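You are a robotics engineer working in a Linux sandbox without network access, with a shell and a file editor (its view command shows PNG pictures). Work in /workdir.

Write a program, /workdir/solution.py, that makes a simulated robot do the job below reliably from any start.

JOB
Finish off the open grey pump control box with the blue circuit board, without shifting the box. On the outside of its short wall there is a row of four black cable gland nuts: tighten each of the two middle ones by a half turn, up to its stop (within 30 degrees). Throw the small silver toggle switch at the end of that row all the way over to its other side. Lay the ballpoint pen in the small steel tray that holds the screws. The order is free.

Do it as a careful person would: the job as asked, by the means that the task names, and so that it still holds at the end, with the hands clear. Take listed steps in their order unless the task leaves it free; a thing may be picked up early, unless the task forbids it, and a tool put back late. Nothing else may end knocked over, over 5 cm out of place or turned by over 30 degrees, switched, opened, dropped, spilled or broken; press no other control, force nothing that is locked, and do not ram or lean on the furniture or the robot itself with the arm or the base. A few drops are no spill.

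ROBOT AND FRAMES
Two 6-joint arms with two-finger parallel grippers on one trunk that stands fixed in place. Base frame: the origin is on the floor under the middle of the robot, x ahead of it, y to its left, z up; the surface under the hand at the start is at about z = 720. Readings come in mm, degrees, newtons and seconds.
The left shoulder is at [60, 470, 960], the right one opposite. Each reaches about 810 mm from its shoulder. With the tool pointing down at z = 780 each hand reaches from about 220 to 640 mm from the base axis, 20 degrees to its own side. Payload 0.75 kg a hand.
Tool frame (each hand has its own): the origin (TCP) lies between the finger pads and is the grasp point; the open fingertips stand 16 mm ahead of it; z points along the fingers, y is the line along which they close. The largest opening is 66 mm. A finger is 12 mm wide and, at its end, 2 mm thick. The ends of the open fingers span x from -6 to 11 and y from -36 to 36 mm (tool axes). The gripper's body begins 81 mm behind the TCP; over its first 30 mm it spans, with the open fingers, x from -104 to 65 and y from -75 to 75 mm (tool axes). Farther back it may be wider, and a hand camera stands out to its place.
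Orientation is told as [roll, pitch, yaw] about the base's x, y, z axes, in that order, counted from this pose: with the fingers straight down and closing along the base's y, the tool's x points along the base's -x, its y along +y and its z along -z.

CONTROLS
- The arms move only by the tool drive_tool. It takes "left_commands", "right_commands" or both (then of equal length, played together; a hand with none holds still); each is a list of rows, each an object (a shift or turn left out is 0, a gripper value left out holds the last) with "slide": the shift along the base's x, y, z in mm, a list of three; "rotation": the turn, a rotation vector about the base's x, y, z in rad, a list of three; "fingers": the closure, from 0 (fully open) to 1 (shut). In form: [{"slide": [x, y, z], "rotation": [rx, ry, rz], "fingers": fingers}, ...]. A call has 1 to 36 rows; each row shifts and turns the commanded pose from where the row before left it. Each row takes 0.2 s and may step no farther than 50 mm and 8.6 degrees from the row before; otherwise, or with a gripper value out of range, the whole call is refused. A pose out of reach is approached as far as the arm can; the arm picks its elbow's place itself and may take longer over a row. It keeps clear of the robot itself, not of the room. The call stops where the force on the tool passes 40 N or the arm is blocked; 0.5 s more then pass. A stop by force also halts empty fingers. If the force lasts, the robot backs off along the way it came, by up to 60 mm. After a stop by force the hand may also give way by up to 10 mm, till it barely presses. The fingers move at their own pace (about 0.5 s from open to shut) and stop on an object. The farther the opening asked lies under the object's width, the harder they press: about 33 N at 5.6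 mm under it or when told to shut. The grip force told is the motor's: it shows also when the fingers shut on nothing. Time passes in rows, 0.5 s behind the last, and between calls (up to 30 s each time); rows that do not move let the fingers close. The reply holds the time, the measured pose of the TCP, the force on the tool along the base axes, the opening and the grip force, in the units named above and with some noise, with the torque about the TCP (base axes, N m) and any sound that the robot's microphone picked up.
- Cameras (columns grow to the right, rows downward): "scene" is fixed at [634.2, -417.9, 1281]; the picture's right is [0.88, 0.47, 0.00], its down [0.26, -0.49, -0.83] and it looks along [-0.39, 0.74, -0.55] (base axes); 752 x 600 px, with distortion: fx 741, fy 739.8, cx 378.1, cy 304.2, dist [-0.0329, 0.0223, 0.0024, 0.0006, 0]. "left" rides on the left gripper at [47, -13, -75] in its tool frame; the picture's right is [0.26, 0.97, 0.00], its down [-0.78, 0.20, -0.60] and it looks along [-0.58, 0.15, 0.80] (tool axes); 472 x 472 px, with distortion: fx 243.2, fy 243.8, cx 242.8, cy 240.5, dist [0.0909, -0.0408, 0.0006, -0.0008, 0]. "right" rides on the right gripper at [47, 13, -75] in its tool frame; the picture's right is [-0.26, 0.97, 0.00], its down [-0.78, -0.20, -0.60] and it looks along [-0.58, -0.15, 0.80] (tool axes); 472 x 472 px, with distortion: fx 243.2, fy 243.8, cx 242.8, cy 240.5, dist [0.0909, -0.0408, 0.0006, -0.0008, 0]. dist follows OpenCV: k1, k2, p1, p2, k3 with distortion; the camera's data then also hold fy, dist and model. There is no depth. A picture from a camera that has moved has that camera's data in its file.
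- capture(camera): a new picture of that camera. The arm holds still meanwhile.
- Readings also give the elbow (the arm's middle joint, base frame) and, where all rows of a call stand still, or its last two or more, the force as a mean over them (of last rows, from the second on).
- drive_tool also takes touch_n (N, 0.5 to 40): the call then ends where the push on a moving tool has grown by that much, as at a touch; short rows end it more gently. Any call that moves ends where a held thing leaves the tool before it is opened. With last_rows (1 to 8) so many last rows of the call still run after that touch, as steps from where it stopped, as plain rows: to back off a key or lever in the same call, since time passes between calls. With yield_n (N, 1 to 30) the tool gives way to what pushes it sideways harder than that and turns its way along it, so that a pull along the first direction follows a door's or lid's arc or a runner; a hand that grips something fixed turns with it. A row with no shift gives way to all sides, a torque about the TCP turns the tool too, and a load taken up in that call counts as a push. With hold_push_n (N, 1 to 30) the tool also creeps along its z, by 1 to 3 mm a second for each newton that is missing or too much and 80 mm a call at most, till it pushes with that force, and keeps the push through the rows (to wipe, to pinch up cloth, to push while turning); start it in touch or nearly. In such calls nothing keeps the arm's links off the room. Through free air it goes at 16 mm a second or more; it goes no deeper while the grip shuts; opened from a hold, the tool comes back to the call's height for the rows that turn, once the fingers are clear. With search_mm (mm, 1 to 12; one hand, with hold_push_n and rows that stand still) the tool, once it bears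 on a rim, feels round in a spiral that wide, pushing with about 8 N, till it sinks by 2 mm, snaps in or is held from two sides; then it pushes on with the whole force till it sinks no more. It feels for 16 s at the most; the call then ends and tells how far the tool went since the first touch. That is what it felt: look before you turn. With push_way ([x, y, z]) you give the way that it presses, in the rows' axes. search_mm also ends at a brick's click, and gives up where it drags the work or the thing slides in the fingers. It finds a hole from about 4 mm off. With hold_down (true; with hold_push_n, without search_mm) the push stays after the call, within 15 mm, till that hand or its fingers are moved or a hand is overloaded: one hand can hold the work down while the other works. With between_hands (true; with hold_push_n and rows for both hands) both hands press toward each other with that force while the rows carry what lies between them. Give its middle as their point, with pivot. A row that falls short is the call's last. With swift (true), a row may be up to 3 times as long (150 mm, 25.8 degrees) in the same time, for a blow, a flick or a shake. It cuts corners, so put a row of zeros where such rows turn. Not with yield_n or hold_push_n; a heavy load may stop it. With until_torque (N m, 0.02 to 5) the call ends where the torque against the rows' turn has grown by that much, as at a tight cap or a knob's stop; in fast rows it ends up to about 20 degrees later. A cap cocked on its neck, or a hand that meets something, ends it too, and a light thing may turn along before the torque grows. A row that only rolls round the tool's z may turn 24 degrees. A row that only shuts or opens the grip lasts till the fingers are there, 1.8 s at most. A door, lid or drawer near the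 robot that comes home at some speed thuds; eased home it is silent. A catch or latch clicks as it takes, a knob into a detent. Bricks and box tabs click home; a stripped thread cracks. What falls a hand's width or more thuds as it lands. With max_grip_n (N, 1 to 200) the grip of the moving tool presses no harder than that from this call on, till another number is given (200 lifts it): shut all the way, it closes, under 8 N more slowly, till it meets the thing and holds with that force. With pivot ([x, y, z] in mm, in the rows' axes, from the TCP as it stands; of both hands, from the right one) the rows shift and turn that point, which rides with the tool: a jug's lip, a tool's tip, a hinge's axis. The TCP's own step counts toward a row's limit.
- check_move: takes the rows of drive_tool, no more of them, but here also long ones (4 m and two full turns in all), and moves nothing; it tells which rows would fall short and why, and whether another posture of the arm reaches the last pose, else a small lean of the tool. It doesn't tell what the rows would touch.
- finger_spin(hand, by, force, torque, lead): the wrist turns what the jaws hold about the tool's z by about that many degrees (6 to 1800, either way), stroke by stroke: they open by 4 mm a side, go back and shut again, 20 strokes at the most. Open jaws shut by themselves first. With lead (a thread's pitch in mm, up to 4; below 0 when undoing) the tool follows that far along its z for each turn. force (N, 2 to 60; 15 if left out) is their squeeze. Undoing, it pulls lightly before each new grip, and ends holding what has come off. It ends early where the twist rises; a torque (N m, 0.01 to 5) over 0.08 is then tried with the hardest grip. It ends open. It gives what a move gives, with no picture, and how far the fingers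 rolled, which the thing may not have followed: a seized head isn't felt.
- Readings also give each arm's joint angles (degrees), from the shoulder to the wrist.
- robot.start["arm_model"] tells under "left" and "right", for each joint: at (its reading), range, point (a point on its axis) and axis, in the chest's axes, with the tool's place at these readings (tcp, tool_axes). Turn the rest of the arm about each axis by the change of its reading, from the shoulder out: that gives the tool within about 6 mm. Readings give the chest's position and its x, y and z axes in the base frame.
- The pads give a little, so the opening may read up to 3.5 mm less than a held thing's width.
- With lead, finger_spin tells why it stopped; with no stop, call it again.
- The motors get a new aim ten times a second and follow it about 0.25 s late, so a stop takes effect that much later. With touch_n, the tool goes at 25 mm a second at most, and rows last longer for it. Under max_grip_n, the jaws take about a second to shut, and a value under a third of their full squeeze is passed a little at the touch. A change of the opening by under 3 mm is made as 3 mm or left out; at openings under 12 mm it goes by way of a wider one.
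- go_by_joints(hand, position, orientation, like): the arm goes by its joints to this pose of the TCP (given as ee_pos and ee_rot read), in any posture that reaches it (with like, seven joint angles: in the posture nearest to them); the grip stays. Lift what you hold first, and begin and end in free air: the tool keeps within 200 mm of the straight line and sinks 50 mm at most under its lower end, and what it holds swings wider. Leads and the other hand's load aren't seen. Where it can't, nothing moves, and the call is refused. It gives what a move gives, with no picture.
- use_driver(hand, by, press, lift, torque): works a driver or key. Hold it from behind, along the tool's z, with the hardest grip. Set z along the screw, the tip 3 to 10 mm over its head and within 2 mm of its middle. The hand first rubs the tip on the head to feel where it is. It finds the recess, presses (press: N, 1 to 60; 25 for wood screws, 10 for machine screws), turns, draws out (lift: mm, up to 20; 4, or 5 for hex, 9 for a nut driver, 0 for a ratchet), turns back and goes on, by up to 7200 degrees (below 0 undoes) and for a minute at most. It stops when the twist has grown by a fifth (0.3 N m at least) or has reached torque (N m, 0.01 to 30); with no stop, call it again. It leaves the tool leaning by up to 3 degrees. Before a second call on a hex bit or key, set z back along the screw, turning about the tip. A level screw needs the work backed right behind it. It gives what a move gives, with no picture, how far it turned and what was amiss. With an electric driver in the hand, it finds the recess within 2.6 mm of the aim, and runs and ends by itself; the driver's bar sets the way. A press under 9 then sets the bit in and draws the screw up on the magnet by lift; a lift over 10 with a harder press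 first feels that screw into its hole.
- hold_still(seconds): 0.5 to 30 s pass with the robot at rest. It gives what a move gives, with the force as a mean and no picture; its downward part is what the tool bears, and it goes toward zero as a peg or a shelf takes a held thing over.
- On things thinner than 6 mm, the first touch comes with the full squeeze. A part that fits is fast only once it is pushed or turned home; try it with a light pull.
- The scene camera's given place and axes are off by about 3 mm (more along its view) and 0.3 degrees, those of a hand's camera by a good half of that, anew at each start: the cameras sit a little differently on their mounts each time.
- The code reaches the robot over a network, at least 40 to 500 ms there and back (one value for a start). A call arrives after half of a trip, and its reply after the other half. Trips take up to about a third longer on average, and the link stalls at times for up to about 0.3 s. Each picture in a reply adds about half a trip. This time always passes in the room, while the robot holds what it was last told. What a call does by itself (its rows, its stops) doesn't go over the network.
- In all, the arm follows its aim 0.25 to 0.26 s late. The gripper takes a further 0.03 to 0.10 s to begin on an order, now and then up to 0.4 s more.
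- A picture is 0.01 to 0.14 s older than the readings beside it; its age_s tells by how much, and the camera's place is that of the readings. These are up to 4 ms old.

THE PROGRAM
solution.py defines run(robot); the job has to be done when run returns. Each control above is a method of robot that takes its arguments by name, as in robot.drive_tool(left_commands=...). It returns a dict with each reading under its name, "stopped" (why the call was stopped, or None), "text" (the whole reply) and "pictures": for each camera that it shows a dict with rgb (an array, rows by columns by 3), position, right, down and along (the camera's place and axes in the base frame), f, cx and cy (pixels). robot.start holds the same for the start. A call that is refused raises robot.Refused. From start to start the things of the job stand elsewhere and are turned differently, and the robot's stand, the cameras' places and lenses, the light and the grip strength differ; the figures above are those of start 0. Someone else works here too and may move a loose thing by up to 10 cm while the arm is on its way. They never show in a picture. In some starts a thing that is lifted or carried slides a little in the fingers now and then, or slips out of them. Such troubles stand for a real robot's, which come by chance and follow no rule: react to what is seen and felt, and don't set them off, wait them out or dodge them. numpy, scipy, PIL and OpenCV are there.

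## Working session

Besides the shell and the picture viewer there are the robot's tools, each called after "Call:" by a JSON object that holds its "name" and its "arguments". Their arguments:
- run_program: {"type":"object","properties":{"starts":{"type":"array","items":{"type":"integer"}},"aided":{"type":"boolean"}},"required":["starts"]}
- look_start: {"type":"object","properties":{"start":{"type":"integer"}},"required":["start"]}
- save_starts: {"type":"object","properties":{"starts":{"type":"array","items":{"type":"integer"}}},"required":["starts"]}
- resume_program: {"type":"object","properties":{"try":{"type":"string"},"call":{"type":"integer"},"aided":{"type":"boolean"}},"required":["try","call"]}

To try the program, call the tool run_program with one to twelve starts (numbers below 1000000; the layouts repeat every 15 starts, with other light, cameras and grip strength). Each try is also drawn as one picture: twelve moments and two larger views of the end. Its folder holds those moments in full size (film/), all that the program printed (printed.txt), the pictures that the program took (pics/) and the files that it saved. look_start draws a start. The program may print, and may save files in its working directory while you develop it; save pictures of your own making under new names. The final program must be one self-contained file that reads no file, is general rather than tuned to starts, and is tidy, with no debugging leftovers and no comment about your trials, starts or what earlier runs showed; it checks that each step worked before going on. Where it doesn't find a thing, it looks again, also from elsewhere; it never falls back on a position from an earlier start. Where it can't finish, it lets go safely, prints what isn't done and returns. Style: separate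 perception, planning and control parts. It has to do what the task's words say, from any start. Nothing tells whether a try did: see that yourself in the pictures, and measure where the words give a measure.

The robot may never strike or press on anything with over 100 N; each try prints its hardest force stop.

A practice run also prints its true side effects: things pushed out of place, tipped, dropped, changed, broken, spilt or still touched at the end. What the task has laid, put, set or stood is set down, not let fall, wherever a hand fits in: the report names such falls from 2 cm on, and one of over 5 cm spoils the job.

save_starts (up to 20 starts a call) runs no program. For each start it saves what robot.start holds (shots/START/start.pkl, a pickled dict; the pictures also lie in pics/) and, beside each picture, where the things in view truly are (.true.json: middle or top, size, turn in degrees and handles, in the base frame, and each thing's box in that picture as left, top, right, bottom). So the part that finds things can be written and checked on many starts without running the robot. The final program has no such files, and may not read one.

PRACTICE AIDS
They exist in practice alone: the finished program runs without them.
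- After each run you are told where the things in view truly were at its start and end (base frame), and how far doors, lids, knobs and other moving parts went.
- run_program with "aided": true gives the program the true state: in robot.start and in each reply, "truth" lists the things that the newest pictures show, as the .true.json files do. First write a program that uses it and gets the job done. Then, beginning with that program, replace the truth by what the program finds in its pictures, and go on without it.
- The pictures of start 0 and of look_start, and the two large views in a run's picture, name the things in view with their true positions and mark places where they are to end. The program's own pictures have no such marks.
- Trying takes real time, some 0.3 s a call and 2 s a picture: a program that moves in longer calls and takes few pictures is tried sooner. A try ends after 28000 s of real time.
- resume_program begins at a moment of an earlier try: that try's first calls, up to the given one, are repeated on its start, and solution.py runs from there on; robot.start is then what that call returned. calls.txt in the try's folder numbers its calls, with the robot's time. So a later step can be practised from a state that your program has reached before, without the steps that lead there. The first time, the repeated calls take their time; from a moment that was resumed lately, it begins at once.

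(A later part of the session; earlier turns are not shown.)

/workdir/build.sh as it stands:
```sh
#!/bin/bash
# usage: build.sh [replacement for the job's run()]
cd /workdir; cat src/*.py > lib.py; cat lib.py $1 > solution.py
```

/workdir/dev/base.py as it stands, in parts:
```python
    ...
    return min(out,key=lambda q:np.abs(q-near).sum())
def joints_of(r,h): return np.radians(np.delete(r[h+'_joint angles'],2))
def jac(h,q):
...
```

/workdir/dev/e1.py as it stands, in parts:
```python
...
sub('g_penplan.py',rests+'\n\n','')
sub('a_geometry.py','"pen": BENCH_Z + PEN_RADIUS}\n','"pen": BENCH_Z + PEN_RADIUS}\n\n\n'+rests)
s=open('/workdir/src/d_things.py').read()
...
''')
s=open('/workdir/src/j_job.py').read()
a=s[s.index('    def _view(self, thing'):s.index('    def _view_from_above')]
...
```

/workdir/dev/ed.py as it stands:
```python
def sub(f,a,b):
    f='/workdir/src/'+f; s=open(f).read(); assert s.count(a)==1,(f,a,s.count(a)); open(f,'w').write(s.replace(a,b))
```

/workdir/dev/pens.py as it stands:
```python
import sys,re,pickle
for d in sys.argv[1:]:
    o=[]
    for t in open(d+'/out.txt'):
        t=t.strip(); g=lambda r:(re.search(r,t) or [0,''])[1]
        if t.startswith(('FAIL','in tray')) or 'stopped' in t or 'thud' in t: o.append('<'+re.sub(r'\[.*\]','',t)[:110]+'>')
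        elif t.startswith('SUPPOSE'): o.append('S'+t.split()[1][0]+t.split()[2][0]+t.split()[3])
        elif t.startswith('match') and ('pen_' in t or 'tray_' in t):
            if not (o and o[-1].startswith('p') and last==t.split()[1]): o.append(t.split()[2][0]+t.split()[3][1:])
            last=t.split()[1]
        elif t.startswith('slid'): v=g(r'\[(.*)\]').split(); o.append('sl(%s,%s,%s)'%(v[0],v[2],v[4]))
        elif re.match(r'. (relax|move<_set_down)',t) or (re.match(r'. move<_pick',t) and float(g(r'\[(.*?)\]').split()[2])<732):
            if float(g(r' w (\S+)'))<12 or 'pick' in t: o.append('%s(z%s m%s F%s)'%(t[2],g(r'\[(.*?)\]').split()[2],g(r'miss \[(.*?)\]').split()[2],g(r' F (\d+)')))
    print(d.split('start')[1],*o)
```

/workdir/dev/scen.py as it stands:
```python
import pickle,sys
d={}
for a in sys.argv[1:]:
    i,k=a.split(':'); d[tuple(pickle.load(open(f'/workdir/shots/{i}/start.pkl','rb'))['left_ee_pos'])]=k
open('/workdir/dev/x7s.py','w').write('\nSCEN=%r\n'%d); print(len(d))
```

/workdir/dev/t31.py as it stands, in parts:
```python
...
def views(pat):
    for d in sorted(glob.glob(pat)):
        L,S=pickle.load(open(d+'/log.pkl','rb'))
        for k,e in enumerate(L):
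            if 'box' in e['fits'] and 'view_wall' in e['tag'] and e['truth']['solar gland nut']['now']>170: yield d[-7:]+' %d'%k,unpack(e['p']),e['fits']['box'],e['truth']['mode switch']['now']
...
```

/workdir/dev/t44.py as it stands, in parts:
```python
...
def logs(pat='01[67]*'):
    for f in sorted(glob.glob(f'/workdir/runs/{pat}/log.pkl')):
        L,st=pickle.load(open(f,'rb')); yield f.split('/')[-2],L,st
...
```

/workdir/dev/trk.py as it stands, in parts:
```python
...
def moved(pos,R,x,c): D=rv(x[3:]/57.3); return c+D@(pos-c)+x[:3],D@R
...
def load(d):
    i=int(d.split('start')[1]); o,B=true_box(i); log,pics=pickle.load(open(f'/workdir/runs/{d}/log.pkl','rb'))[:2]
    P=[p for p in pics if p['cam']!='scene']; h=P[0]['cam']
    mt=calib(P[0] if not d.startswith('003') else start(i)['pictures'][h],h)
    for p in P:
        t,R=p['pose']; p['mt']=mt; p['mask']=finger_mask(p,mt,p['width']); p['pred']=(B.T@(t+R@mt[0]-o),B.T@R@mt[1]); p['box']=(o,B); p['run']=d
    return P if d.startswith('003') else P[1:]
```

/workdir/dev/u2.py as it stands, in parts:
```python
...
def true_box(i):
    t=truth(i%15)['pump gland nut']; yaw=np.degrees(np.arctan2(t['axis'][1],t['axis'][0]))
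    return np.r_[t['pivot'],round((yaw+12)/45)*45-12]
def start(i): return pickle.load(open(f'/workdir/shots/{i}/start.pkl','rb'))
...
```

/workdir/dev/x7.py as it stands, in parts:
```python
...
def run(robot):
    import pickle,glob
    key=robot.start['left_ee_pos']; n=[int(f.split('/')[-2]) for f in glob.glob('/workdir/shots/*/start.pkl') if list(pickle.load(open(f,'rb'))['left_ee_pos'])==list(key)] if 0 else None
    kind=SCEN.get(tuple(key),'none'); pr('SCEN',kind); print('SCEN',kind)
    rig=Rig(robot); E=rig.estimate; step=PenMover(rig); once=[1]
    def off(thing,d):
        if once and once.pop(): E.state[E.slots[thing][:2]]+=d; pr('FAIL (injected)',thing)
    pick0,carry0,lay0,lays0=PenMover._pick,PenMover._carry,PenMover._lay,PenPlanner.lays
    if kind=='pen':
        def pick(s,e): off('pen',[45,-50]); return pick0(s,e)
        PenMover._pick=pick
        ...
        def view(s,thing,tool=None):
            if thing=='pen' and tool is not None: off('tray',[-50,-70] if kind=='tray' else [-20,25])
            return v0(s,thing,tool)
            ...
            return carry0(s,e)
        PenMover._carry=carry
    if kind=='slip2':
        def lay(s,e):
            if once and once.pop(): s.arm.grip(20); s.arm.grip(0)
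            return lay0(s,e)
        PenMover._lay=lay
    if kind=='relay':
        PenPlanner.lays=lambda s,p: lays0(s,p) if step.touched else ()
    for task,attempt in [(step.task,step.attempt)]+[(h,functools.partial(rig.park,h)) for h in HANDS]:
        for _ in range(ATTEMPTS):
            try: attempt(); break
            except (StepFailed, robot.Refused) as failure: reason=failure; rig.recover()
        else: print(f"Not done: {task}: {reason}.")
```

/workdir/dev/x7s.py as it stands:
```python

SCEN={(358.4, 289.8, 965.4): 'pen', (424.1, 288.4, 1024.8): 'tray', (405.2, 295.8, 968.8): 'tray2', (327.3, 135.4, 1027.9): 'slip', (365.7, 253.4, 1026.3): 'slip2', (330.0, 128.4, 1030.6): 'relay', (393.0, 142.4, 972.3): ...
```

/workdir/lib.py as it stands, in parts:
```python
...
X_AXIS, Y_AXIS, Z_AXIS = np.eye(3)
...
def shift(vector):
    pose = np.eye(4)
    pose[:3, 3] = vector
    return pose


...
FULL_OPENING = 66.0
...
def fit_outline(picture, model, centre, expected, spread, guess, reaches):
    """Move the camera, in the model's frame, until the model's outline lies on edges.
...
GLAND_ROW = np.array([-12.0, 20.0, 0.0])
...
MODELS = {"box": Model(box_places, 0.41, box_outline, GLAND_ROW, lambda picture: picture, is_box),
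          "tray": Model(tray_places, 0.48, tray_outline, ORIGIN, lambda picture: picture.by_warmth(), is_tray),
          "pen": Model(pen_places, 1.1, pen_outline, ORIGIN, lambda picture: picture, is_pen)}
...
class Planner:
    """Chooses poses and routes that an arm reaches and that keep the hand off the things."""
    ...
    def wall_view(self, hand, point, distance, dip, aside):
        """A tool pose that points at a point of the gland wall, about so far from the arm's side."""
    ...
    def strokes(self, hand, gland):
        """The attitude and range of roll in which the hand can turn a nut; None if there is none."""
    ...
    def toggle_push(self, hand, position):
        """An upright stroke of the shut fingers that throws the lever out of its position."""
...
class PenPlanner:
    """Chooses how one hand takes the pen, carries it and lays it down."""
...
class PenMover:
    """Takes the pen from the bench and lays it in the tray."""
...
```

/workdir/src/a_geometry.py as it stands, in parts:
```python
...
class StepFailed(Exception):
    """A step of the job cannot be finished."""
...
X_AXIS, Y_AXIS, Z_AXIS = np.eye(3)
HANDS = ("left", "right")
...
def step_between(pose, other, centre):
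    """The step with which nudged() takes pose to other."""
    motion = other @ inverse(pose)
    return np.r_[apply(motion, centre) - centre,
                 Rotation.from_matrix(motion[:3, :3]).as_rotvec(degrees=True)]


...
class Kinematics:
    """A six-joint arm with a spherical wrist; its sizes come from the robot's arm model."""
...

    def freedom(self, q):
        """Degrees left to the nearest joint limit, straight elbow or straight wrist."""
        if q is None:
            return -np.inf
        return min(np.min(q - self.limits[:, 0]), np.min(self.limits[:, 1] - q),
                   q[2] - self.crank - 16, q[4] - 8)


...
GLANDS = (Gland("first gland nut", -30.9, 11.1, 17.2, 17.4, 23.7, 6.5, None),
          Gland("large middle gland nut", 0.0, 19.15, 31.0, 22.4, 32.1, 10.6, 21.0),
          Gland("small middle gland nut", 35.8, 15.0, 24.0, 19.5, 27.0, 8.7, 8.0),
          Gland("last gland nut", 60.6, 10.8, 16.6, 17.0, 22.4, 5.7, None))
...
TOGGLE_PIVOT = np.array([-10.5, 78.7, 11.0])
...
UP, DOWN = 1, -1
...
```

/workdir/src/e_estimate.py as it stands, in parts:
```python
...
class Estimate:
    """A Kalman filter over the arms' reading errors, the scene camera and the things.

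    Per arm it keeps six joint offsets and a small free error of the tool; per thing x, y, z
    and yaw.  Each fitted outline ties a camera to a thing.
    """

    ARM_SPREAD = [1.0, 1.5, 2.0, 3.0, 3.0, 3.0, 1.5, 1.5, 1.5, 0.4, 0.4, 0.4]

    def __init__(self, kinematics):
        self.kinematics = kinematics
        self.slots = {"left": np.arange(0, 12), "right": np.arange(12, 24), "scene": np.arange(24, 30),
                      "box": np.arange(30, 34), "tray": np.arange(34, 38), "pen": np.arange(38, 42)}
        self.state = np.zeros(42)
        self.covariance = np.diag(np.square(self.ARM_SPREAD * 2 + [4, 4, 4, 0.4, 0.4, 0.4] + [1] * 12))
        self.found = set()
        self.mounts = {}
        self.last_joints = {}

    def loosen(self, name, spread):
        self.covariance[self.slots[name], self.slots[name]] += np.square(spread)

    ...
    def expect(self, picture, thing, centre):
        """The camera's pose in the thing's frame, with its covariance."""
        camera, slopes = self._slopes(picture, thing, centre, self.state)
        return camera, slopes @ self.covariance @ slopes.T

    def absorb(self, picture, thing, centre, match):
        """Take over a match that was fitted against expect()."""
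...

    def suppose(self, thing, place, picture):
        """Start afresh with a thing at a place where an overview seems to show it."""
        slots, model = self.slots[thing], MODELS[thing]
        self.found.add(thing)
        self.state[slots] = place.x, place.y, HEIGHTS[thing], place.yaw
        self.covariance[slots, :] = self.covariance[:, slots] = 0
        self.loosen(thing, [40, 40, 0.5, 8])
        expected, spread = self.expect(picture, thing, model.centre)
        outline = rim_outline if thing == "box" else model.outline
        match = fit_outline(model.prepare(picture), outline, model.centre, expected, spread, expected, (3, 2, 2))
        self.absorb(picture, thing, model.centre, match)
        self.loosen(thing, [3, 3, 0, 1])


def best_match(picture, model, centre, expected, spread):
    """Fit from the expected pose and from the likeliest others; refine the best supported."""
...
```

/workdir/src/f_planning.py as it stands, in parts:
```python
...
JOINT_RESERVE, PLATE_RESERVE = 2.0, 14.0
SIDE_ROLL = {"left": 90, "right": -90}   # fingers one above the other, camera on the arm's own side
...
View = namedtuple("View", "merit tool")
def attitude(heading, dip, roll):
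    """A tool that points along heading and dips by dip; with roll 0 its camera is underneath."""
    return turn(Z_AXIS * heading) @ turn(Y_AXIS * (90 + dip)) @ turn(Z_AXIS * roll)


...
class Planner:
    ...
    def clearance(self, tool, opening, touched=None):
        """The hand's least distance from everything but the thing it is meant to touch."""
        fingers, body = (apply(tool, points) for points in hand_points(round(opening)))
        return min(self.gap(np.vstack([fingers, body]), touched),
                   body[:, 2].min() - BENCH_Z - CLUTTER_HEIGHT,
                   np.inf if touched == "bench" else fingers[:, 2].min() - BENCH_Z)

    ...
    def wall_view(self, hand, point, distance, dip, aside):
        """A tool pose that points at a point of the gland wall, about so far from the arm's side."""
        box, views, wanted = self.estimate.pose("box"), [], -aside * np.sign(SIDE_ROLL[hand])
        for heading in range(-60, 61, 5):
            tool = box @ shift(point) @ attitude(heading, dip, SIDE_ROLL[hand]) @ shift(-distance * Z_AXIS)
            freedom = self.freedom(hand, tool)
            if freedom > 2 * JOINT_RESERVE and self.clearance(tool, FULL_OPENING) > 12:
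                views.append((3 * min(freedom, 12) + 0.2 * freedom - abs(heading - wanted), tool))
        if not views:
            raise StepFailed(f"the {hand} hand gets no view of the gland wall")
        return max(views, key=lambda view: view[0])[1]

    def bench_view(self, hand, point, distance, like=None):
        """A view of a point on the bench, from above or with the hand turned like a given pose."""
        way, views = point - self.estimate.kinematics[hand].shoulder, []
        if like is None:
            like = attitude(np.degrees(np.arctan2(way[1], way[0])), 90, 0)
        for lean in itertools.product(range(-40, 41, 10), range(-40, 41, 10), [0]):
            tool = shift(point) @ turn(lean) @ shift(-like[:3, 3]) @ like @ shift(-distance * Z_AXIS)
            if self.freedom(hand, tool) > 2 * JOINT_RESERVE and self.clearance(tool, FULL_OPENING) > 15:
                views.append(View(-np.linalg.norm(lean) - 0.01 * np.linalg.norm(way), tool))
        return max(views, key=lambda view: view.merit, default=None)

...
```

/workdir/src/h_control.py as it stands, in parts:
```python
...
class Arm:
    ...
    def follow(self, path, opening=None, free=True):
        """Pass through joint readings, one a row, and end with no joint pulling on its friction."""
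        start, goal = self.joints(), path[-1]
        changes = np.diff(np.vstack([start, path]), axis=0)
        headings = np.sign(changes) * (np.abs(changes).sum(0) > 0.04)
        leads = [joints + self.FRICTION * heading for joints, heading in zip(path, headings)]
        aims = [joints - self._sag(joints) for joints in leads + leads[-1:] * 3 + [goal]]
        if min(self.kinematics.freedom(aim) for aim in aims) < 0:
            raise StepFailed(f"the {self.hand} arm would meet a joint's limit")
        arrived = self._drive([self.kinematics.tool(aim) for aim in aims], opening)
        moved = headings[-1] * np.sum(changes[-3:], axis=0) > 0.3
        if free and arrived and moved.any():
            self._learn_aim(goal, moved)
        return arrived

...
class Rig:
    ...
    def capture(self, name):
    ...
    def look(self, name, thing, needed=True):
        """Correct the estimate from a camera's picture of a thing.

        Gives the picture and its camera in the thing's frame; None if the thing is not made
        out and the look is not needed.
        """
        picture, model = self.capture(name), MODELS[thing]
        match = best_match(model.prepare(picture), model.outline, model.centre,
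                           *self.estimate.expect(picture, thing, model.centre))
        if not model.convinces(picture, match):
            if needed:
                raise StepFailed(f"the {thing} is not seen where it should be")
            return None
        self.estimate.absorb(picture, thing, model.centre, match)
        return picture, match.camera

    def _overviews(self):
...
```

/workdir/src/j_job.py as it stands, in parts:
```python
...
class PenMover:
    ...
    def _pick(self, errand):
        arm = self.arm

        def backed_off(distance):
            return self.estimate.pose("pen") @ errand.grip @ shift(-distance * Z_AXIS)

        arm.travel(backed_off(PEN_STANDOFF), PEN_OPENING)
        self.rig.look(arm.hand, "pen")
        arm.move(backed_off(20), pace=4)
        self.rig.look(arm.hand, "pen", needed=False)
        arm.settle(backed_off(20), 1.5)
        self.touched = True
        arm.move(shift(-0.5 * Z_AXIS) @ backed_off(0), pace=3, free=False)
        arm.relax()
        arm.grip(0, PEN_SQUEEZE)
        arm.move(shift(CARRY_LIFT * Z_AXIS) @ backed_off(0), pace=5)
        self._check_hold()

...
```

View /workdir/v/t70.png

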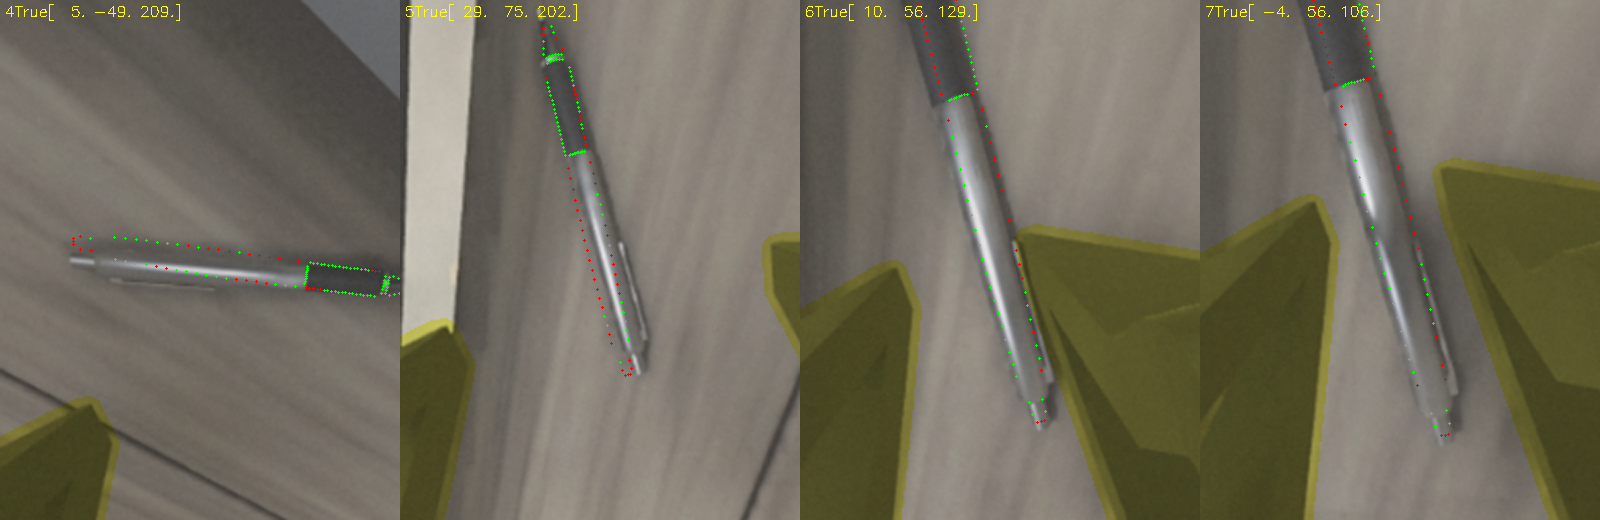

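```bash
cd /workdir/dev; cat > t76.py <<'E'
from t44 import *
import re,collections
for name,L,st in logs('02[02]*'):
    d=collections.defaultdict(lambda:999)
    for l in L:
        if l['p']['joints'] is not None: t=l['tag'].split('<')[1]; d[t]=min(d[t],int(l['p']['joints'][2]-11.2))
    F=collections.defaultdict(int)
    for t in open(f'/workdir/runs/{name}/out.txt'):
        m=re.match(r'[lr] (\S+) .* F (\d+)',t)
        if m: F[m[1]]=max(F[m[1]],int(m[2]))
    print(name[-2:],{k:v for k,v in d.items() if v<45},sorted([(v,k) for k,v in F.items()])[-2:])
E
python t76.py; grep -l stopped ../runs/0[12]*/out.txt | wc -l; grep -h "stopped stopped" ../runs/01[6-9]*/out.txt ../runs/02*/out.txt | sed 's/\[.*\]//' | cut -c1-120 | sort | uniq -c
```

```text
60 {'_view': 43} [(14, 'travel<_pick'), (16, 'travel<view_wall')]
61 {'_carry': 37, 'attempt': 37} [(16, 'move<_set_down'), (18, 'travel<view_wall')]
62 {} [(15, 'move<_pick'), (16, 'travel<_view')]
63 {'attempt': 41, '_lay': 41} [(16, 'move<_lay'), (21, 'move<_set_down')]
64 {'view_wall': 37, '_view': 27, '_look_out': 42, 'attempt': 42} [(19, 'grip<_stroke'), (20, 'travel<_view')]
66 {'view_wall': 27, 'close_in': 42, '_stroke': 39} [(18, 'roll_towards<_stroke'), (24, 'travel<view_wall')]
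68 {'view_wall': 30, 'close_in': 42, '_stroke': 39, '_view': 25} [(23, 'travel<_view'), (24, 'travel<view_wall')]
69 {'view_wall': 42, '_look_out': 42, 'attempt': 42} [(17, 'travel<view_wall'), (21, 'move<_look_out')]
70 {'view_wall': 33} [(23, 'move<_pick'), (23, 'travel<view_wall')]
71 {'_look_out': 32, 'attempt': 32} [(14, 'travel<view_wall'), (16, 'roll_towards<_stroke')]
72 {} [(16, 'move<_lay'), (16, 'travel<view_wall')]
73 {'_guesses': 41, '_look_out': 44, 'attempt': 44} [(12, 'travel<park'), (20, 'travel<_overviews')]
21
      1 l roll_towards<_stroke  stopped stopped in row 1 (left hand): the held thing left the tool; the commanded pose is now th
      1 l roll_towards<_stroke  stopped stopped in row 16 (left hand): the held thing left the tool; the commanded pose is now t
      1 l roll_towards<_stroke  stopped stopped in row 18 (left hand): the held thing left the tool; the commanded pose is now t
      1 l roll_towards<_stroke  stopped stopped in row 19 (left hand): the held thing left the tool; the commanded pose is now t
      1 l roll_towards<_stroke  stopped stopped in row 3 (left hand): the held thing left the tool; the commanded pose is now th
      7 l roll_towards<_stroke  stopped stopped in row 4 (left hand): the held thing left the tool; the commanded pose is now th
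      3 l roll_towards<_stroke  stopped stopped in row 5 (left hand): the held thing left the tool; the commanded pose is now th
      1 l roll_towards<_stroke  stopped stopped in row 6 (left hand): the held thing left the tool; the commanded pose is now th
      1 l roll_towards<_stroke  stopped stopped in row 9 (left hand): the held thing left the tool; the commanded pose is now th
      1 l travel<_sights  stopped stopped in row 4 (left hand): the force on the tool passed its limit at 40 N (the readings are
      1 r move<_pick  stopped stopped in row 1 (right hand): the held thing left the tool; the commanded pose is now the measure
      1 r roll_towards<_stroke  stopped stopped in row 7 (right hand): the held thing left the tool; the commanded pose is now t
      1 r roll_towards<_stroke  stopped stopped in row 9 (right hand): the held thing left the tool; the commanded pose is now t
      2 r travel<_sights  stopped stopped in row 5 (right hand): the force on the tool passed its limit at 40 N (the readings ar
```

```bash
cd /workdir/dev; grep "^look" ../runs/023_start45/out.txt | sed -n 9,11p; python - <<'E'
from ed import sub
sub('a_geometry.py','q[2] - self.crank - 16,','q[2] - self.crank - 24,')
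sub('h_control.py','''        picture, model = self.capture(name), MODELS[thing]
        match = best_match(model.prepare(picture), model.outline, model.centre,
                           *self.estimate.expect(picture, thing, model.centre))
        if not model.convinces(picture, match):
            if needed:
                raise StepFailed(f"the {thing} is not seen where it should be")
            return None
        self.estimate.absorb(picture, thing, model.centre, match)
        return picture, match.camera
''','''        picture = self.capture(name)
        if match := self.estimate.observe(picture, thing):
            return picture, match.camera
        if needed:
            raise StepFailed(f"the {thing} is not seen where it should be")
        return None
''')
sub('e_estimate.py','''    def suppose(self''','''    def observe(self, picture, thing):
        """Match a thing near where it is expected and take that over; None if it is not there."""
        model = MODELS[thing]
        grey = model.prepare(picture)
        match = best_match(grey, model.outline, model.centre, *self.estimate_placeholder)
        if not model.convinces(picture, match):
            return None
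        if match.strain > self.MOVED_STRAIN:
            self.loosen(thing, [20, 20, 0, 8])
            match = fit_outline(grey, model.outline, model.centre, *self.expect(picture, thing, model.centre),
                                match.camera, (3, 2, 2))
        self.absorb(picture, thing, model.centre, match)
        return match

    def suppose(self'''.replace('self.estimate_placeholder','self.expect(picture, thing, model.centre)'))
sub('e_estimate.py','''0.4, 0.4, 0.4]

    def __init__''','''0.4, 0.4, 0.4]
    MOVED_STRAIN = 9.0   # a match this far from what was expected means that the thing was moved

    def __init__''')
sub('j_job.py','''        self.touched = True
''','''        self.touched = True
        self.estimate.loosen("pen", [8, 8, 0, 6])
''')
import pickle,glob
print(min(pickle.load(open(f,'rb'))[h+'_joint angles'][3] for f in glob.glob('/workdir/shots/*/start.pkl') for h in ('left','right'))-11.2)
E
cd ..; ./build.sh dev/hook.py; cat dev/t40.py; grep -l "toggle_push" dev/*.py
```

```text
look 9 right pen [-45. 24.3 6.1 2.7 4.3 -5.3] sup 0.77 strain 6.6
look 10 left tray [-0.9 0.5 -0.5 -0.1 0.4 -0.1] sup 0.95 strain 0.5
look 14 left tray [ 0.6 -0.5 0.7 -0.2 -0.1 -0.1] sup 0.95 strain 0.0
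25.3
from u2 import *
import time
from multiprocessing import Pool
S=start(0)
M=pickle.load(open('/workdir/runs/018_start58/log.pkl','rb'))[0][-1]['mounts']
def put(E,n,v): E.state[E.slots[n]]=v; E.found.add(n)
def f(a):
    i,k=a; rng=np.random.default_rng(i*100+k); T=truth(i)
    E=Estimate({h:Kinematics(S,h) for h in HANDS}); put(E,'box',true_box(i)); E.mounts=M
    v={n:np.r_[T[m]['centre'][:2],HEIGHTS[n],T[m]['yaw']] for n,m in (('pen','ballpoint pen'),('tray','screw tray'))}
    if k>2:
        n=['pen','tray'][k%2]; an=rng.uniform(0,6.3); v[n][:2]+=rng.uniform(40,100)*np.r_[np.cos(an),np.sin(an)]; v[n][0]=max(v[n][0],{'pen':220,'tray':245}[n]); v[n][3]+=rng.uniform(-30,30)
    if k:
        for h in HANDS: E.state[E.slots[h]]=rng.normal(size=12)*E.ARM_SPREAD*.8
    for n in v: put(E,n,v[n])
    o=[]; t=time.time()
    for h in HANDS:
        e=PenPlanner(Planner(E),h).errand()
        if e: o.append('%s m%d rake%d lean%d z%.0f'%(h[0],e.merit,np.degrees(np.arcsin(e.grip[0,2])),np.degrees(np.arcsin(e.grip[1,2])),e.release[2,3]))
        else: o.append('%s none(%d)'%(h[0],len(list(PenPlanner(Planner(E),h).picks()))))
    return i,k,v['pen'][[0,1,3]].astype(int),v['tray'][[0,1,3]].astype(int),o,round(time.time()-t,1)
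if __name__=='__main__':
    R=Pool(2).map(f,[(i,k) for i in range(15) for k in range(9)])
    for r in R:
        if r[1]==0 or all('none' in o for o in r[4]): print(*r)
```

```bash
cd /workdir/dev; python - <<'E'
from ed import sub
sub('a_geometry.py','''    def freedom(self, q):
        """Degrees left to the nearest joint limit, straight elbow or straight wrist."""
        if q is None:
            return -np.inf
        return min(np.min(q - self.limits[:, 0]), np.min(self.limits[:, 1] - q),
                   q[2] - self.crank - 24, q[4] - 8)
''','''    def range_left(self, q):
        return min(np.min(q - self.limits[:, 0]), np.min(self.limits[:, 1] - q))

    def freedom(self, q):
        """Degrees left to a joint's limit, a straight wrist, or an elbow so straight that friction reads as force."""
        return min(self.range_left(q), q[4] - 8, q[2] - self.crank - 24)
''')
sub('h_control.py','self.kinematics.freedom(aim)','self.kinematics.range_left(aim)')
sub('e_estimate.py','''    MOVED_STRAIN = 9.0   # a match this far from what was expected means that the thing was moved
''','')
s=open('/workdir/src/e_estimate.py').read()
sub('e_estimate.py',s[s.index('    def observe'):s.index('    def suppose')],'''    def observe(self, picture, thing):
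        """Match a thing near where it is expected and take that over; None if it is not there.

        A larger miss than the arm's errors can explain means that the thing has been moved.
        """
        model = MODELS[thing]
        expected, spread = self.expect(picture, thing, model.centre)
        match = best_match(model.prepare(picture), model.outline, model.centre, expected, spread)
        if not model.convinces(picture, match):
            return None
        if match.strain > 9 or np.linalg.norm(step_between(expected, match.camera, model.centre)[:3]) > 20:
            self.loosen(thing, [60, 60, 0, 15])
            match = fit_outline(model.prepare(picture), model.outline, model.centre,
                                *self.expect(picture, thing, model.centre), match.camera, (3, 2, 2))
        self.absorb(picture, thing, model.centre, match)
        return match

''')
s=open('x7.py').read()
s=s.replace("""        PenPlanner.lays=lambda s,p: lays0(s,p) if step.touched else ()""","""        PenPlanner.lays=lambda s,p: () if once else lays0(s,p)
        sd0=PenMover._set_down
        def sd(s,t): once.clear(); return sd0(s,t)
        PenMover._set_down=sd""")
open('x7.py','w').write(s)
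E
cd ..; ./build.sh dev/hook.py; cd dev; cat > t77.py <<'E'
from u2 import *
from multiprocessing import Pool
S=start(0)
def f(a):
    i,k=a; rng=np.random.default_rng(i*100+k)
    E=Estimate({h:Kinematics(S,h) for h in HANDS}); E.state[E.slots['box']]=true_box(i); E.found.add('box'); P=Planner(E)
    if k:
        for h in HANDS: E.state[E.slots[h]]=rng.normal(size=12)*E.ARM_SPREAD*.8
    o=[]
    for g in GLANDS[1:3]:
        R={h:r for h in HANDS if (r:=P.strokes(h,g))}
        if not R: o.append('NONE'); continue
        h=max(R,key=lambda h:R[h].merit); n=0
        for v in ((140,55,0),(70,55,0),(55,55,0),(85,55,0),(55,62,-25),(55,62,25)):
            try: P.wall_view(h,np.array([-g.hex_end,g.y,0]),*v)
            except StepFailed: n+=1
        o.append('%s%d'%(h[0],R[h].last-R[h].first)+'!VIEW'*n)
    R={h:r for h in HANDS if (r:=P.toggle_push(h,UP))}
    if not R: o.append('NONE')
    else:
        h=max(R,key=lambda h:R[h].merit); n=0
        for p,v in [(GLAND_ROW+30*Y_AXIS,(120,50,0))]+[(TOGGLE_PIVOT-[8,8,0],v) for v in ((50,30,25),(45,36,38),(60,28,45))]:
            try: P.wall_view(h,p,*v)
            except StepFailed: n+=1
        o.append('%s%d'%(h[0],R[h].merit)+'!VIEW'*n)
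    return ' '.join(o)
if __name__=='__main__':
    R=Pool(2).map(f,[(i,k) for i in range(15) for k in range(6)])
    for i in range(15): print(i,' | '.join(R[6*i:6*i+6]))
E
time python t77.py; time python t40.py
```

```text
0 l66 l66 l16 | l66 l66 l16 | l66 l66 l16 | l66 l66 l16 | l66 l66 l16 | l66 l66 l16
1 l66 l66 l16 | l66 l66 l16 | l66 l66 l16 | l66 l66 l16 | l66 l66 l16 | l66 l66 l16
2 l66 l66 l16 | l66 l66 l16 | l66 l66 l16 | l66 l66 l16 | l66 l66 l16 | l66 l66 l16
3 l66 l66 l16 | l66 l66 l16 | l66 l66 l16 | l66 l66 l16 | l66 l66 l16 | l66 l66 l16
4 l66 l66 l16 | l66 l66 l16 | l66 l66 l16 | l66 l66 l16 | l66 l66 l16 | l66 l66 l16
5 l66 l66 l16 | l66 l66 l16 | l66 l66 l16 | l66 l66 l16 | l66!VIEW!VIEW l66 l16 | l66 l66 l16
6 r66 r56 r-5 | r66 r56 r-4 | r66 r56 r-5 | r66 r58 r-4 | r66 r52 r-6 | r66 r56 r-6
7 l66 l66 l16 | l66 l66 l16 | l66 l66 l16 | l66 l66 l16 | l66 l66 l16 | l66 l66 l16
8 r66 r56 r-5 | r66 r58 r-4 | r66 r56 r-6 | r66 r58 r-4 | r66 r56 r-5 | r66 r56 r-5
9 l66 l66 l16 | l66 l66 l16 | l66 l66 l16 | l66 l66 l16 | l66 l66 l16 | l66 l66 l16
10 l66 l66 l16 | l66 l66 l16 | l66 l66 l16 | l66 l66 l16 | l66 l66 l16 | l66 l66 l16
11 l66 l66 l16 | l66 l66 l16 | l66 l66 l16 | l66 l66 l16 | l66 l66 l16 | l66 l66 l16
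12 l66 l66 l16 | l66 l66 l16 | l66 l66 l16 | l66 l66 l16 | l66 l66 l16 | l66 l66 l16
13 r66 r66 l13 | r66 r66 l13 | r66 r66 l15 | r66 r66 l13 | r66 r66 l14 | r66 r66 l11
14 l66 l66 l16 | l66 l66 l16 | l66 l66 l16 | l66 l66 l16 | l66 l66 l16 | l66 l66 l16
0 0 [414  47 154] [382 266  27] ['l m133 rake0 lean0 z1', 'r none(30)'] 5.9
1 0 [ 379 -136  147] [338 103 121] ['l m60 rake-30 lean12 z1', 'r m125 rake20 lean0 z1'] 4.5
2 0 [ 327   12 -173] [354 229 -28] ['l m134 rake0 lean0 z1', 'r none(56)'] 5.7
3 0 [ 269 -158  -24] [ 264  174 -150] ['l m-1 rake10 lean-27 z1', 'r m71 rake-40 lean0 z1'] 1.2
4 0 [ 564 -188   41] [ 319   46 -167] ['l none(0)', 'r m129 rake10 lean0 z2'] 3.1
5 0 [ 378 -176  139] [382 -39 -20] ['l none(0)', 'r m134 rake0 lean0 z1'] 7.2
6 0 [223 -68  53] [ 345  100 -178] ['l m81 rake-29 lean12 z1', 'r m85 rake-29 lean12 z1'] 1.0
7 0 [ 250   -7 -112] [281 183  31] ['l m119 rake19 lean-6 z1', 'r m-9 rake-19 lean-26 z1'] 1.6
8 0 [282  59 -16] [506  45 121] ['l m122 rake-9 lean0 z2', 'r m68 rake-30 lean6 z1'] 1.7
9 0 [ 284 -172  -23] [275 100 -78] ['l m-3 rake20 lean-26 z1', 'r m122 rake0 lean0 z4'] 1.2
10 0 [ 351 -136  103] [418 122   1] ['l m104 rake-29 lean0 z1', 'r m99 rake29 lean0 z2'] 2.1
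11 0 [ 284 -137  -65] [247  62 113] ['l m104 rake30 lean-6 z1', 'r m133 rake0 lean0 z1'] 2.1
11 8 [ 220 -105  -83] [247  62 113] ['l none(0)', 'r none(0)'] 0.5
12 0 [356 -64  74] [350  91  61] ['l m120 rake-19 lean-6 z1', 'r m126 rake10 lean0 z1'] 4.1
13 0 [ 227 -241  -59] [361  92 126] ['l none(0)', 'r m83 rake-19 lean-13 z1'] 0.9
14 0 [ 252 -107  -17] [252  58 -16] ['l m76 rake0 lean-14 z2', 'r m119 rake-19 lean0 z2'] 1.0
real	1m59.602s
user	3m37.684s
sys	0m0.185s

real	3m15.947s
user	5m59.235s
sys	0m0.161s
```

```bash
cd /workdir/dev; python - <<'E'
from ed import sub
s=open('/workdir/src/f_planning.py').read()
sub('f_planning.py',s[s.index('        for heading in range(-60, 61, 5):'):s.index('    def bench_view')],'''        for flatter in (0, 6, -6, 12, 18):
            for heading in range(-60, 61, 5):
                aim = box @ shift(point) @ attitude(heading, dip - flatter, SIDE_ROLL[hand])
                tool = aim @ shift(-distance * Z_AXIS)
                freedom = self.freedom(hand, tool)
                if freedom > 2 * JOINT_RESERVE and self.clearance(tool, FULL_OPENING) > 12:
                    views.append(View(3 * min(freedom, 12) + 0.2 * freedom - abs(heading - wanted), tool))
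            if views:
                return max(views, key=lambda view: view.merit).tool
        raise StepFailed(f"the {hand} hand gets no view of the gland wall")

''')
E
python scen.py 45:pen 47:tray2 50:slip 58:relay 48:relay 55:pen; cd ..; ./build.sh "dev/x7.py dev/x7s.py dev/hook.py"
```

```text
6
```

Call:
{"name": "run_program", "arguments": {"starts": [45,48,50,58], "aided": true}}

```text
start 45: the program ran to its end; ended at 168 s after 54 calls; force stops 0; side effects: none; picture: runs/024_start45/film.png
truly, at the start (base frame, mm): ballpoint pen middle [414.0, 47.0, 724.0], turned 154.0 degrees; screw tray middle [382.0, 266.0, 728.0], turned 27.0 degrees; pump gland nut middle [592.0, 58.0, 767.0], turned to 0.0 degrees (shut 0.0, open 180.0); solar gland nut middle [602.0, 92.0, 767.0], turned to 0.0 degrees (shut 0.0, open 180.0); mode switch middle [606.0, 135.0, 784.0], turned to -25.0 degrees (shut -25.0, open 25.0); knurled cover screw middle [370.0, 297.0, 728.0], turned 76.0 degrees; knurled cover screw middle [380.0, 277.0, 728.0], turned 76.0 degrees; knurled cover screw middle [391.0, 256.0, 728.0], turned 76.0 degrees; knurled cover screw middle [401.0, 236.0, 728.0], turned 76.0 degrees; black array lead middle [517.0, 332.0, 723.0]; W fork lug middle [548.0, 405.0, 724.0], turned -33.0 degrees; V fork lug middle [580.0, 405.0, 724.0], turned -27.0 degrees; battery gland nut middle [609.0, 116.0, 767.0], turned to 0.0 degrees (shut 0.0, open 180.0); U fork lug middle [612.0, 405.0, 724.0], turned -22.0 degrees; sensor gland nut middle [589.0, 26.0, 767.0], turned to 0.0 degrees (shut 0.0, open 180.0); B+ terminal screw middle [681.0, 114.0, 766.0], turned to 0.0 degrees (shut 0.0, open 360.0)
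truly, at the end (base frame, mm): ballpoint pen middle [380.0, 243.0, 736.0], turned -49.0 degrees; screw tray middle [382.0, 266.0, 728.0], turned 27.0 degrees; pump gland nut middle [592.0, 58.0, 767.0], turned to 0.0 degrees (shut 0.0, open 180.0); solar gland nut middle [602.0, 92.0, 767.0], turned to 0.0 degrees (shut 0.0, open 180.0); mode switch middle [606.0, 135.0, 784.0], turned to -25.0 degrees (shut -25.0, open 25.0); knurled cover screw middle [370.0, 297.0, 728.0], turned 76.0 degrees; knurled cover screw middle [381.0, 277.0, 728.0], turned 76.0 degrees; knurled cover screw middle [391.0, 256.0, 728.0], turned 76.0 degrees; knurled cover screw middle [402.0, 236.0, 728.0], turned 76.0 degrees; black array lead middle [517.0, 332.0, 723.0]; W fork lug middle [548.0, 405.0, 724.0], turned -33.0 degrees; plus array plug middle [519.0, -271.0, 729.0], turned 0.0 degrees; V fork lug middle [580.0, 405.0, 724.0], turned -27.0 degrees; red array lead middle [540.0, -543.0, 723.0]; P+ fork lug middle [575.0, -405.0, 724.0], turned 114.0 degrees; U fork lug middle [612.0, 405.0, 724.0], turned -22.0 degrees
truly, parts that move: pump gland nut turns from 0 (shut) to 180 (open) degrees: 0 at the start, 0 to 0 on the way, 0 at the end; solar gland nut turns from 0 (shut) to 180 (open) degrees: 0 at the start, 0 to 0 on the way, 0 at the end; mode switch turns from -25 (shut) to 25 (open) degrees: -25 at the start, -25 to -25 on the way, -25 at the end; battery gland nut turns from 0 (shut) to 180 (open) degrees: 0 at the start, 0 to 0 on the way, 0 at the end; sensor gland nut turns from 0 (shut) to 180 (open) degrees: 0 at the start, 0 to 0 on the way, 0 at the end; B+ terminal screw turns from 0 (shut) to 360 (open) degrees: 0 at the start, 0 to 0 on the way, 0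 at the end; TANK terminal screw turns from 0 (shut) to 360 (open) degrees: 0 at the start, 0 to 0 on the way, 0 at the end; COM2 terminal screw turns from 0 (shut) to 360 (open) degrees: 0 at the start, 0 to 0 on the way, 0 at the end
SCEN pen

start 48: the program ran to its end; ended at 298 s after 106 calls; force stops 0; side effects: none; picture: runs/024_start48/film.png
truly, at the start (base frame, mm): ballpoint pen middle [269.0, -157.0, 724.0], turned -24.0 degrees; screw tray middle [264.0, 174.0, 728.0], turned -150.0 degrees; pump gland nut middle [542.0, 58.0, 767.0], turned to 0.0 degrees (shut 0.0, open 180.0); solar gland nut middle [552.0, 92.0, 767.0], turned to 0.0 degrees (shut 0.0, open 180.0); mode switch middle [556.0, 135.0, 784.0], turned to -25.0 degrees (shut -25.0, open 25.0); black array lead middle [467.0, 332.0, 723.0]; W fork lug middle [498.0, 405.0, 724.0], turned -33.0 degrees; V fork lug middle [530.0, 405.0, 724.0], turned -27.0 degrees; U fork lug middle [562.0, 405.0, 724.0], turned -22.0 degrees; minus array plug middle [501.0, -30.0, 729.0], turned 171.0 degrees; sensor gland nut middle [539.0, 26.0, 767.0], turned to 0.0 degrees (shut 0.0, open 180.0); battery gland nut middle [559.0, 116.0, 767.0], turned to 0.0 degrees (shut 0.0, open 180.0); knurled cover screw middle [277.0, 143.0, 728.0], turned -102.0 degrees; knurled cover screw middle [266.0, 163.0, 728.0], turned -102.0 degrees; plus array plug middle [469.0, -271.0, 729.0], turned 0.0 degrees; knurled cover screw middle [255.0, 183.0, 728.0], turned -102.0 degrees
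truly, at the end (base frame, mm): ballpoint pen middle [286.0, 160.0, 736.0], turned -75.0 degrees; screw tray middle [265.0, 172.0, 728.0], turned -151.0 degrees; pump gland nut middle [542.0, 58.0, 767.0], turned to 0.0 degrees (shut 0.0, open 180.0); solar gland nut middle [552.0, 92.0, 767.0], turned to 0.0 degrees (shut 0.0, open 180.0); mode switch middle [556.0, 135.0, 784.0], turned to -25.0 degrees (shut -25.0, open 25.0); black array lead middle [467.0, 332.0, 723.0]; plus array plug middle [469.0, -271.0, 729.0], turned 0.0 degrees; red array lead middle [490.0, -543.0, 723.0]; P+ fork lug middle [525.0, -405.0, 724.0], turned 114.0 degrees; knurled cover screw middle [245.0, 202.0, 728.0], turned -102.0 degrees; knurled cover screw middle [256.0, 182.0, 728.0], turned -102.0 degrees; knurled cover screw middle [267.0, 162.0, 728.0], turned -102.0 degrees; knurled cover screw middle [278.0, 142.0, 728.0], turned -102.0 degrees; terminal screwdriver middle [597.0, -437.0, 732.0], turned 2.0 degrees
truly, parts that move: pump gland nut turns from 0 (shut) to 180 (open) degrees: 0 at the start, 0 to 0 on the way, 0 at the end; solar gland nut turns from 0 (shut) to 180 (open) degrees: 0 at the start, 0 to 0 on the way, 0 at the end; mode switch turns from -25 (shut) to 25 (open) degrees: -25 at the start, -25 to -25 on the way, -25 at the end; sensor gland nut turns from 0 (shut) to 180 (open) degrees: 0 at the start, 0 to 0 on the way, 0 at the end; battery gland nut turns from 0 (shut) to 180 (open) degrees: 0 at the start, 0 to 0 on the way, 0 at the end; speed knob turns from 0 (shut) to 270 (open) degrees: 0 at the start, 0 to 0 on the way, 0 at the end; timer knob turns from 0 (shut) to 270 (open) degrees: 0 at the start, 0 to 0 on the way, 0 at the end
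SCEN relay

start 50: the program ran to its end; ended at 289 s after 94 calls; force stops 0; side effects: none; picture: runs/024_start50/film.png
truly, at the start (base frame, mm): ballpoint pen middle [378.0, -176.0, 724.0], turned 139.0 degrees; screw tray middle [382.0, -39.0, 728.0], turned -20.0 degrees; pump gland nut middle [592.0, 7.0, 767.0], turned to 0.0 degrees (shut 0.0, open 180.0); solar gland nut middle [602.0, 42.0, 767.0], turned to 0.0 degrees (shut 0.0, open 180.0); mode switch middle [606.0, 85.0, 784.0], turned to -25.0 degrees (shut -25.0, open 25.0); knurled cover screw middle [397.0, -9.0, 728.0], turned 28.0 degrees; knurled cover screw middle [373.0, -74.0, 728.0], turned 28.0 degrees; knurled cover screw middle [389.0, -31.0, 728.0], turned 28.0 degrees; knurled cover screw middle [381.0, -52.0, 728.0], turned 28.0 degrees; black array lead middle [517.0, 282.0, 723.0]; battery gland nut middle [609.0, 66.0, 767.0], turned to 0.0 degrees (shut 0.0, open 180.0); sensor gland nut middle [589.0, -24.0, 767.0], turned to 0.0 degrees (shut 0.0, open 180.0); plus array plug middle [518.0, -321.0, 729.0], turned 0.0 degrees; minus array plug middle [551.0, -80.0, 729.0], turned 171.0 degrees; W fork lug middle [548.0, 355.0, 724.0], turned -33.0 degrees
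truly, at the end (base frame, mm): ballpoint pen middle [366.0, -52.0, 735.0], turned -96.0 degrees; screw tray middle [382.0, -39.0, 728.0], turned -20.0 degrees; pump gland nut middle [592.0, 7.0, 767.0], turned to 0.0 degrees (shut 0.0, open 180.0); solar gland nut middle [602.0, 42.0, 767.0], turned to 0.0 degrees (shut 0.0, open 180.0); mode switch middle [606.0, 85.0, 784.0], turned to -25.0 degrees (shut -25.0, open 25.0); plus array plug middle [518.0, -321.0, 729.0], turned 0.0 degrees; W fork lug middle [548.0, 355.0, 724.0], turned -33.0 degrees; black array lead middle [517.0, 282.0, 723.0]; P+ fork lug middle [575.0, -455.0, 724.0], turned 114.0 degrees; V fork lug middle [580.0, 355.0, 724.0], turned -27.0 degrees; red array lead middle [540.0, -593.0, 723.0]
truly, parts that move: pump gland nut turns from 0 (shut) to 180 (open) degrees: 0 at the start, 0 to 0 on the way, 0 at the end; solar gland nut turns from 0 (shut) to 180 (open) degrees: 0 at the start, 0 to 0 on the way, 0 at the end; mode switch turns from -25 (shut) to 25 (open) degrees: -25 at the start, -25 to -25 on the way, -25 at the end; battery gland nut turns from 0 (shut) to 180 (open) degrees: 0 at the start, 0 to 0 on the way, 0 at the end; sensor gland nut turns from 0 (shut) to 180 (open) degrees: 0 at the start, 0 to 0 on the way, 0 at the end; TANK terminal screw turns from 0 (shut) to 360 (open) degrees: 0 at the start, 0 to 0 on the way, 0 at the end; COM2 terminal screw turns from 0 (shut) to 360 (open) degrees: 0 at the start, 0 to 0 on the way, 0 at the end; COM1 terminal screw turns from 0 (shut) to 360 (open) degrees: 0 at the start, 0 to 0 on the way, 0 at the end
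SCEN slip

start 58: the program ran to its end; ended at 226 s after 87 calls; force stops 0; side effects: none; picture: runs/024_start58/film.png
truly, at the start (base frame, mm): ballpoint pen middle [227.0, -241.0, 724.0], turned -59.0 degrees; screw tray middle [361.0, 92.0, 728.0], turned 126.0 degrees; pump gland nut middle [542.0, -93.0, 767.0], turned to 0.0 degrees (shut 0.0, open 180.0); solar gland nut middle [552.0, -58.0, 767.0], turned to 0.0 degrees (shut 0.0, open 180.0); mode switch middle [556.0, -15.0, 784.0], turned to -25.0 degrees (shut -25.0, open 25.0); minus array plug middle [501.0, -180.0, 729.0], turned 171.0 degrees; plus array plug middle [468.0, -421.0, 729.0], turned 0.0 degrees; knurled cover screw middle [351.0, 89.0, 728.0], turned 175.0 degrees; knurled cover screw middle [369.0, 102.0, 728.0], turned 175.0 degrees; sensor gland nut middle [539.0, -124.0, 767.0], turned to 0.0 degrees (shut 0.0, open 180.0); knurled cover screw middle [332.0, 75.0, 728.0], turned 175.0 degrees; knurled cover screw middle [388.0, 116.0, 728.0], turned 175.0 degrees; TANK terminal screw middle [608.0, -141.0, 766.0], turned to 0.0 degrees (shut 0.0, open 360.0); black array lead middle [467.0, 182.0, 723.0]; COM2 terminal screw middle [610.0, -132.0, 766.0], turned to 0.0 degrees (shut 0.0, open 360.0); COM1 terminal screw middle [612.0, -123.0, 766.0], turned to 0.0 degrees (shut 0.0, open 360.0)
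truly, at the end (base frame, mm): ballpoint pen middle [388.0, 94.0, 736.0], turned 50.0 degrees; screw tray middle [361.0, 92.0, 728.0], turned 126.0 degrees; pump gland nut middle [542.0, -93.0, 767.0], turned to 0.0 degrees (shut 0.0, open 180.0); solar gland nut middle [552.0, -58.0, 767.0], turned to 0.0 degrees (shut 0.0, open 180.0); mode switch middle [556.0, -15.0, 784.0], turned to -25.0 degrees (shut -25.0, open 25.0); plus array plug middle [468.0, -421.0, 729.0], turned 0.0 degrees; P+ fork lug middle [525.0, -555.0, 724.0], turned 114.0 degrees; W fork lug middle [498.0, 255.0, 724.0], turned -33.0 degrees; V fork lug middle [530.0, 255.0, 724.0], turned -27.0 degrees; black array lead middle [467.0, 182.0, 723.0]; minus array plug middle [501.0, -180.0, 729.0], turned 171.0 degrees; knurled cover screw middle [388.0, 116.0, 728.0], turned 175.0 degrees; U fork lug middle [562.0, 255.0, 724.0], turned -22.0 degrees
truly, parts that move: pump gland nut turns from 0 (shut) to 180 (open) degrees: 0 at the start, 0 to 0 on the way, 0 at the end; solar gland nut turns from 0 (shut) to 180 (open) degrees: 0 at the start, 0 to 0 on the way, 0 at the end; mode switch turns from -25 (shut) to 25 (open) degrees: -25 at the start, -25 to -25 on the way, -25 at the end; sensor gland nut turns from 0 (shut) to 180 (open) degrees: 0 at the start, 0 to 0 on the way, 0 at the end; TANK terminal screw turns from 0 (shut) to 360 (open) degrees: 0 at the start, 0 to 0 on the way, 0 at the end; COM2 terminal screw turns from 0 (shut) to 360 (open) degrees: 0 at the start, 0 to 0 on the way, 0 at the end; COM1 terminal screw turns from 0 (shut) to 360 (open) degrees: 0 at the start, 0 to 0 on the way, 0 at the end; battery gland nut turns from 0 (shut) to 180 (open) degrees: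 0 at the start, 0 to 0 on the way, 0 at the end
SCEN relay
```

```bash
cd /workdir; python dev/pens.py runs/024_* | sed 's/the pen is not seen where it should be/pen?/g; s/the tray is not seen where it should be/tray?/g; s/<in tray False>/N/g' | cut -c1-900
```

```text
45 Sbs0.6 Sts0.66 Sps1.42 t.94 p.72 t.9 p.76 <FAIL (injected) pen> p.0 <FAIL pen?> t.94 p.79 t.94 p.76 p.77 p.76 m(z725.3 m5. F13) r(z725.4 m0.1 F13) t.82 p.74 sl(4.2,-0.8,0.6) t.78 p.69 sl(0.5,-1.8,-2.1) t.78 m(z733.5 m-0.8 F5) r(z733.6 m0. F1) t.92 t.92 p.74 <in tray True>
48 Sbs0.65 Stl0.51 t.93 Spr1.33 p.84 p.81 p.79 p.71 m(z723.5 m4. F9) r(z723.7 m0.2 F5) m(z725.9 m5.9 F13) r(z726. m0.2 F13) t.95 t.95 p.36 N t.94 p.35 N t.93 p.37 N <FAIL it is not seen in the tray> t.95 t.95 p.36 N t.94 p.36 N t.93 p.36 N p.15 p.22 p.21 <FAIL pen?> Sps1.27 p.71 t.92 p.84 p.76 p.74 m(z725.1 m5.7 F14) r(z726.5 m1.4 F12) t.78 p.74 sl(-4.3,-1.3,1.4) t.85 p.78 sl(0.2,-0.3,-0.3) t.85 m(z736.5 m2.4 F4) r(z736.7 m0.2 F2) t.92 t.91 p.36 <in tray True>
50 Sbs0.61 Sts0.64 Sps1.29 t.89 p.72 t.79 p.68 p.7 p.67 m(z724.1 m4.8 F9) r(z724.1 m-0. F7) <FAIL it is not between the fingers> t.82 t.79 p.38 N t.8 p.41 N t.77 p.44 N p.1 p.1 p.1 <FAIL pen?> Spr1.14 p.74 t.75 p.75 p.75 p.66 m(z721.7 m2.4 F12) r(z721.8 m0.1 F4) t.59 p.72 sl(1.4,0.5,-3.) t.73 p.75 sl(0.,0.4,-0.5) t.7 m(z733.4 m2.4 F16) r(z733.9 m0.5 F9) t.81 t.83 p.8 <in tray True>
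58 Sbs0.55 Sts0.65 Sps1.26 t.89 p.67 p.73 p.65 p.69 m(z729.3 m5.6 F23) r(z729.3 m0. F4) m(z731.1 m6.9 F7) r(z731.6 m0.5 F11) t.88 t.86 p.46 N t.83 p.42 N t.81 p.53 N <FAIL it is not seen in the tray> t.83 t.87 p.46 N t.83 p.45 N t.84 p.52 N p.01 p.06 p.01 <FAIL pen?> Sps1.41 p.68 t.8 p.61 p.63 p.62 m(z725.8 m4.7 F5) r(z725.9 m0.2 F1) t.68 p.74 sl(-3.9,-0.1,0.3) t.62 p.76 sl(-0.,0.1,0.1) t.57 m(z737.7 m3.4 F5) r(z737.9 m0.2 F1) t.81 t.84 p.78 <in tray True>
```

```bash
cd /workdir; ./build.sh dev/hook.py; cat dev/strokes.py | head -30
```

```text
import sys,re,glob
for d in sys.argv[1:]:
    L=open(d+'/out.txt').read().split('\n'); out=[]; prev=None
    for l in L:
        m=re.match(r'. (\S+) \[(.*?)\] miss \[(.*?)\] w (\S+) F \d+ \| (\S+) (\S+) (\S+) \[(.*?)\]',l)
        if l.startswith('angle'): out.append('A'+l.split()[-1])
        if not m: continue
        if m[1].startswith('roll') and prev and prev[1].startswith('grip'):
            k=5 if abs(float(m[2].split()[1]))<15 else 6; f=31 if k==5 else 24
            out.append('%d>%d(w%.1f>%.1f %s)'%(float(prev[k]),float(m[k]),float(prev[4])-f,float(m[4])-f,','.join('%.0f'%float(x) for x in m[3].split())))
        if prev and prev[8]!=m[8]: out.append('B['+','.join(m[8].split())+']')
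        prev=m
    print(d.split('_')[-1],*out,'T',prev[7], 'minsup',min(float(x) for x in re.findall(r'sup (\S+)','\n'.join(L))))
```

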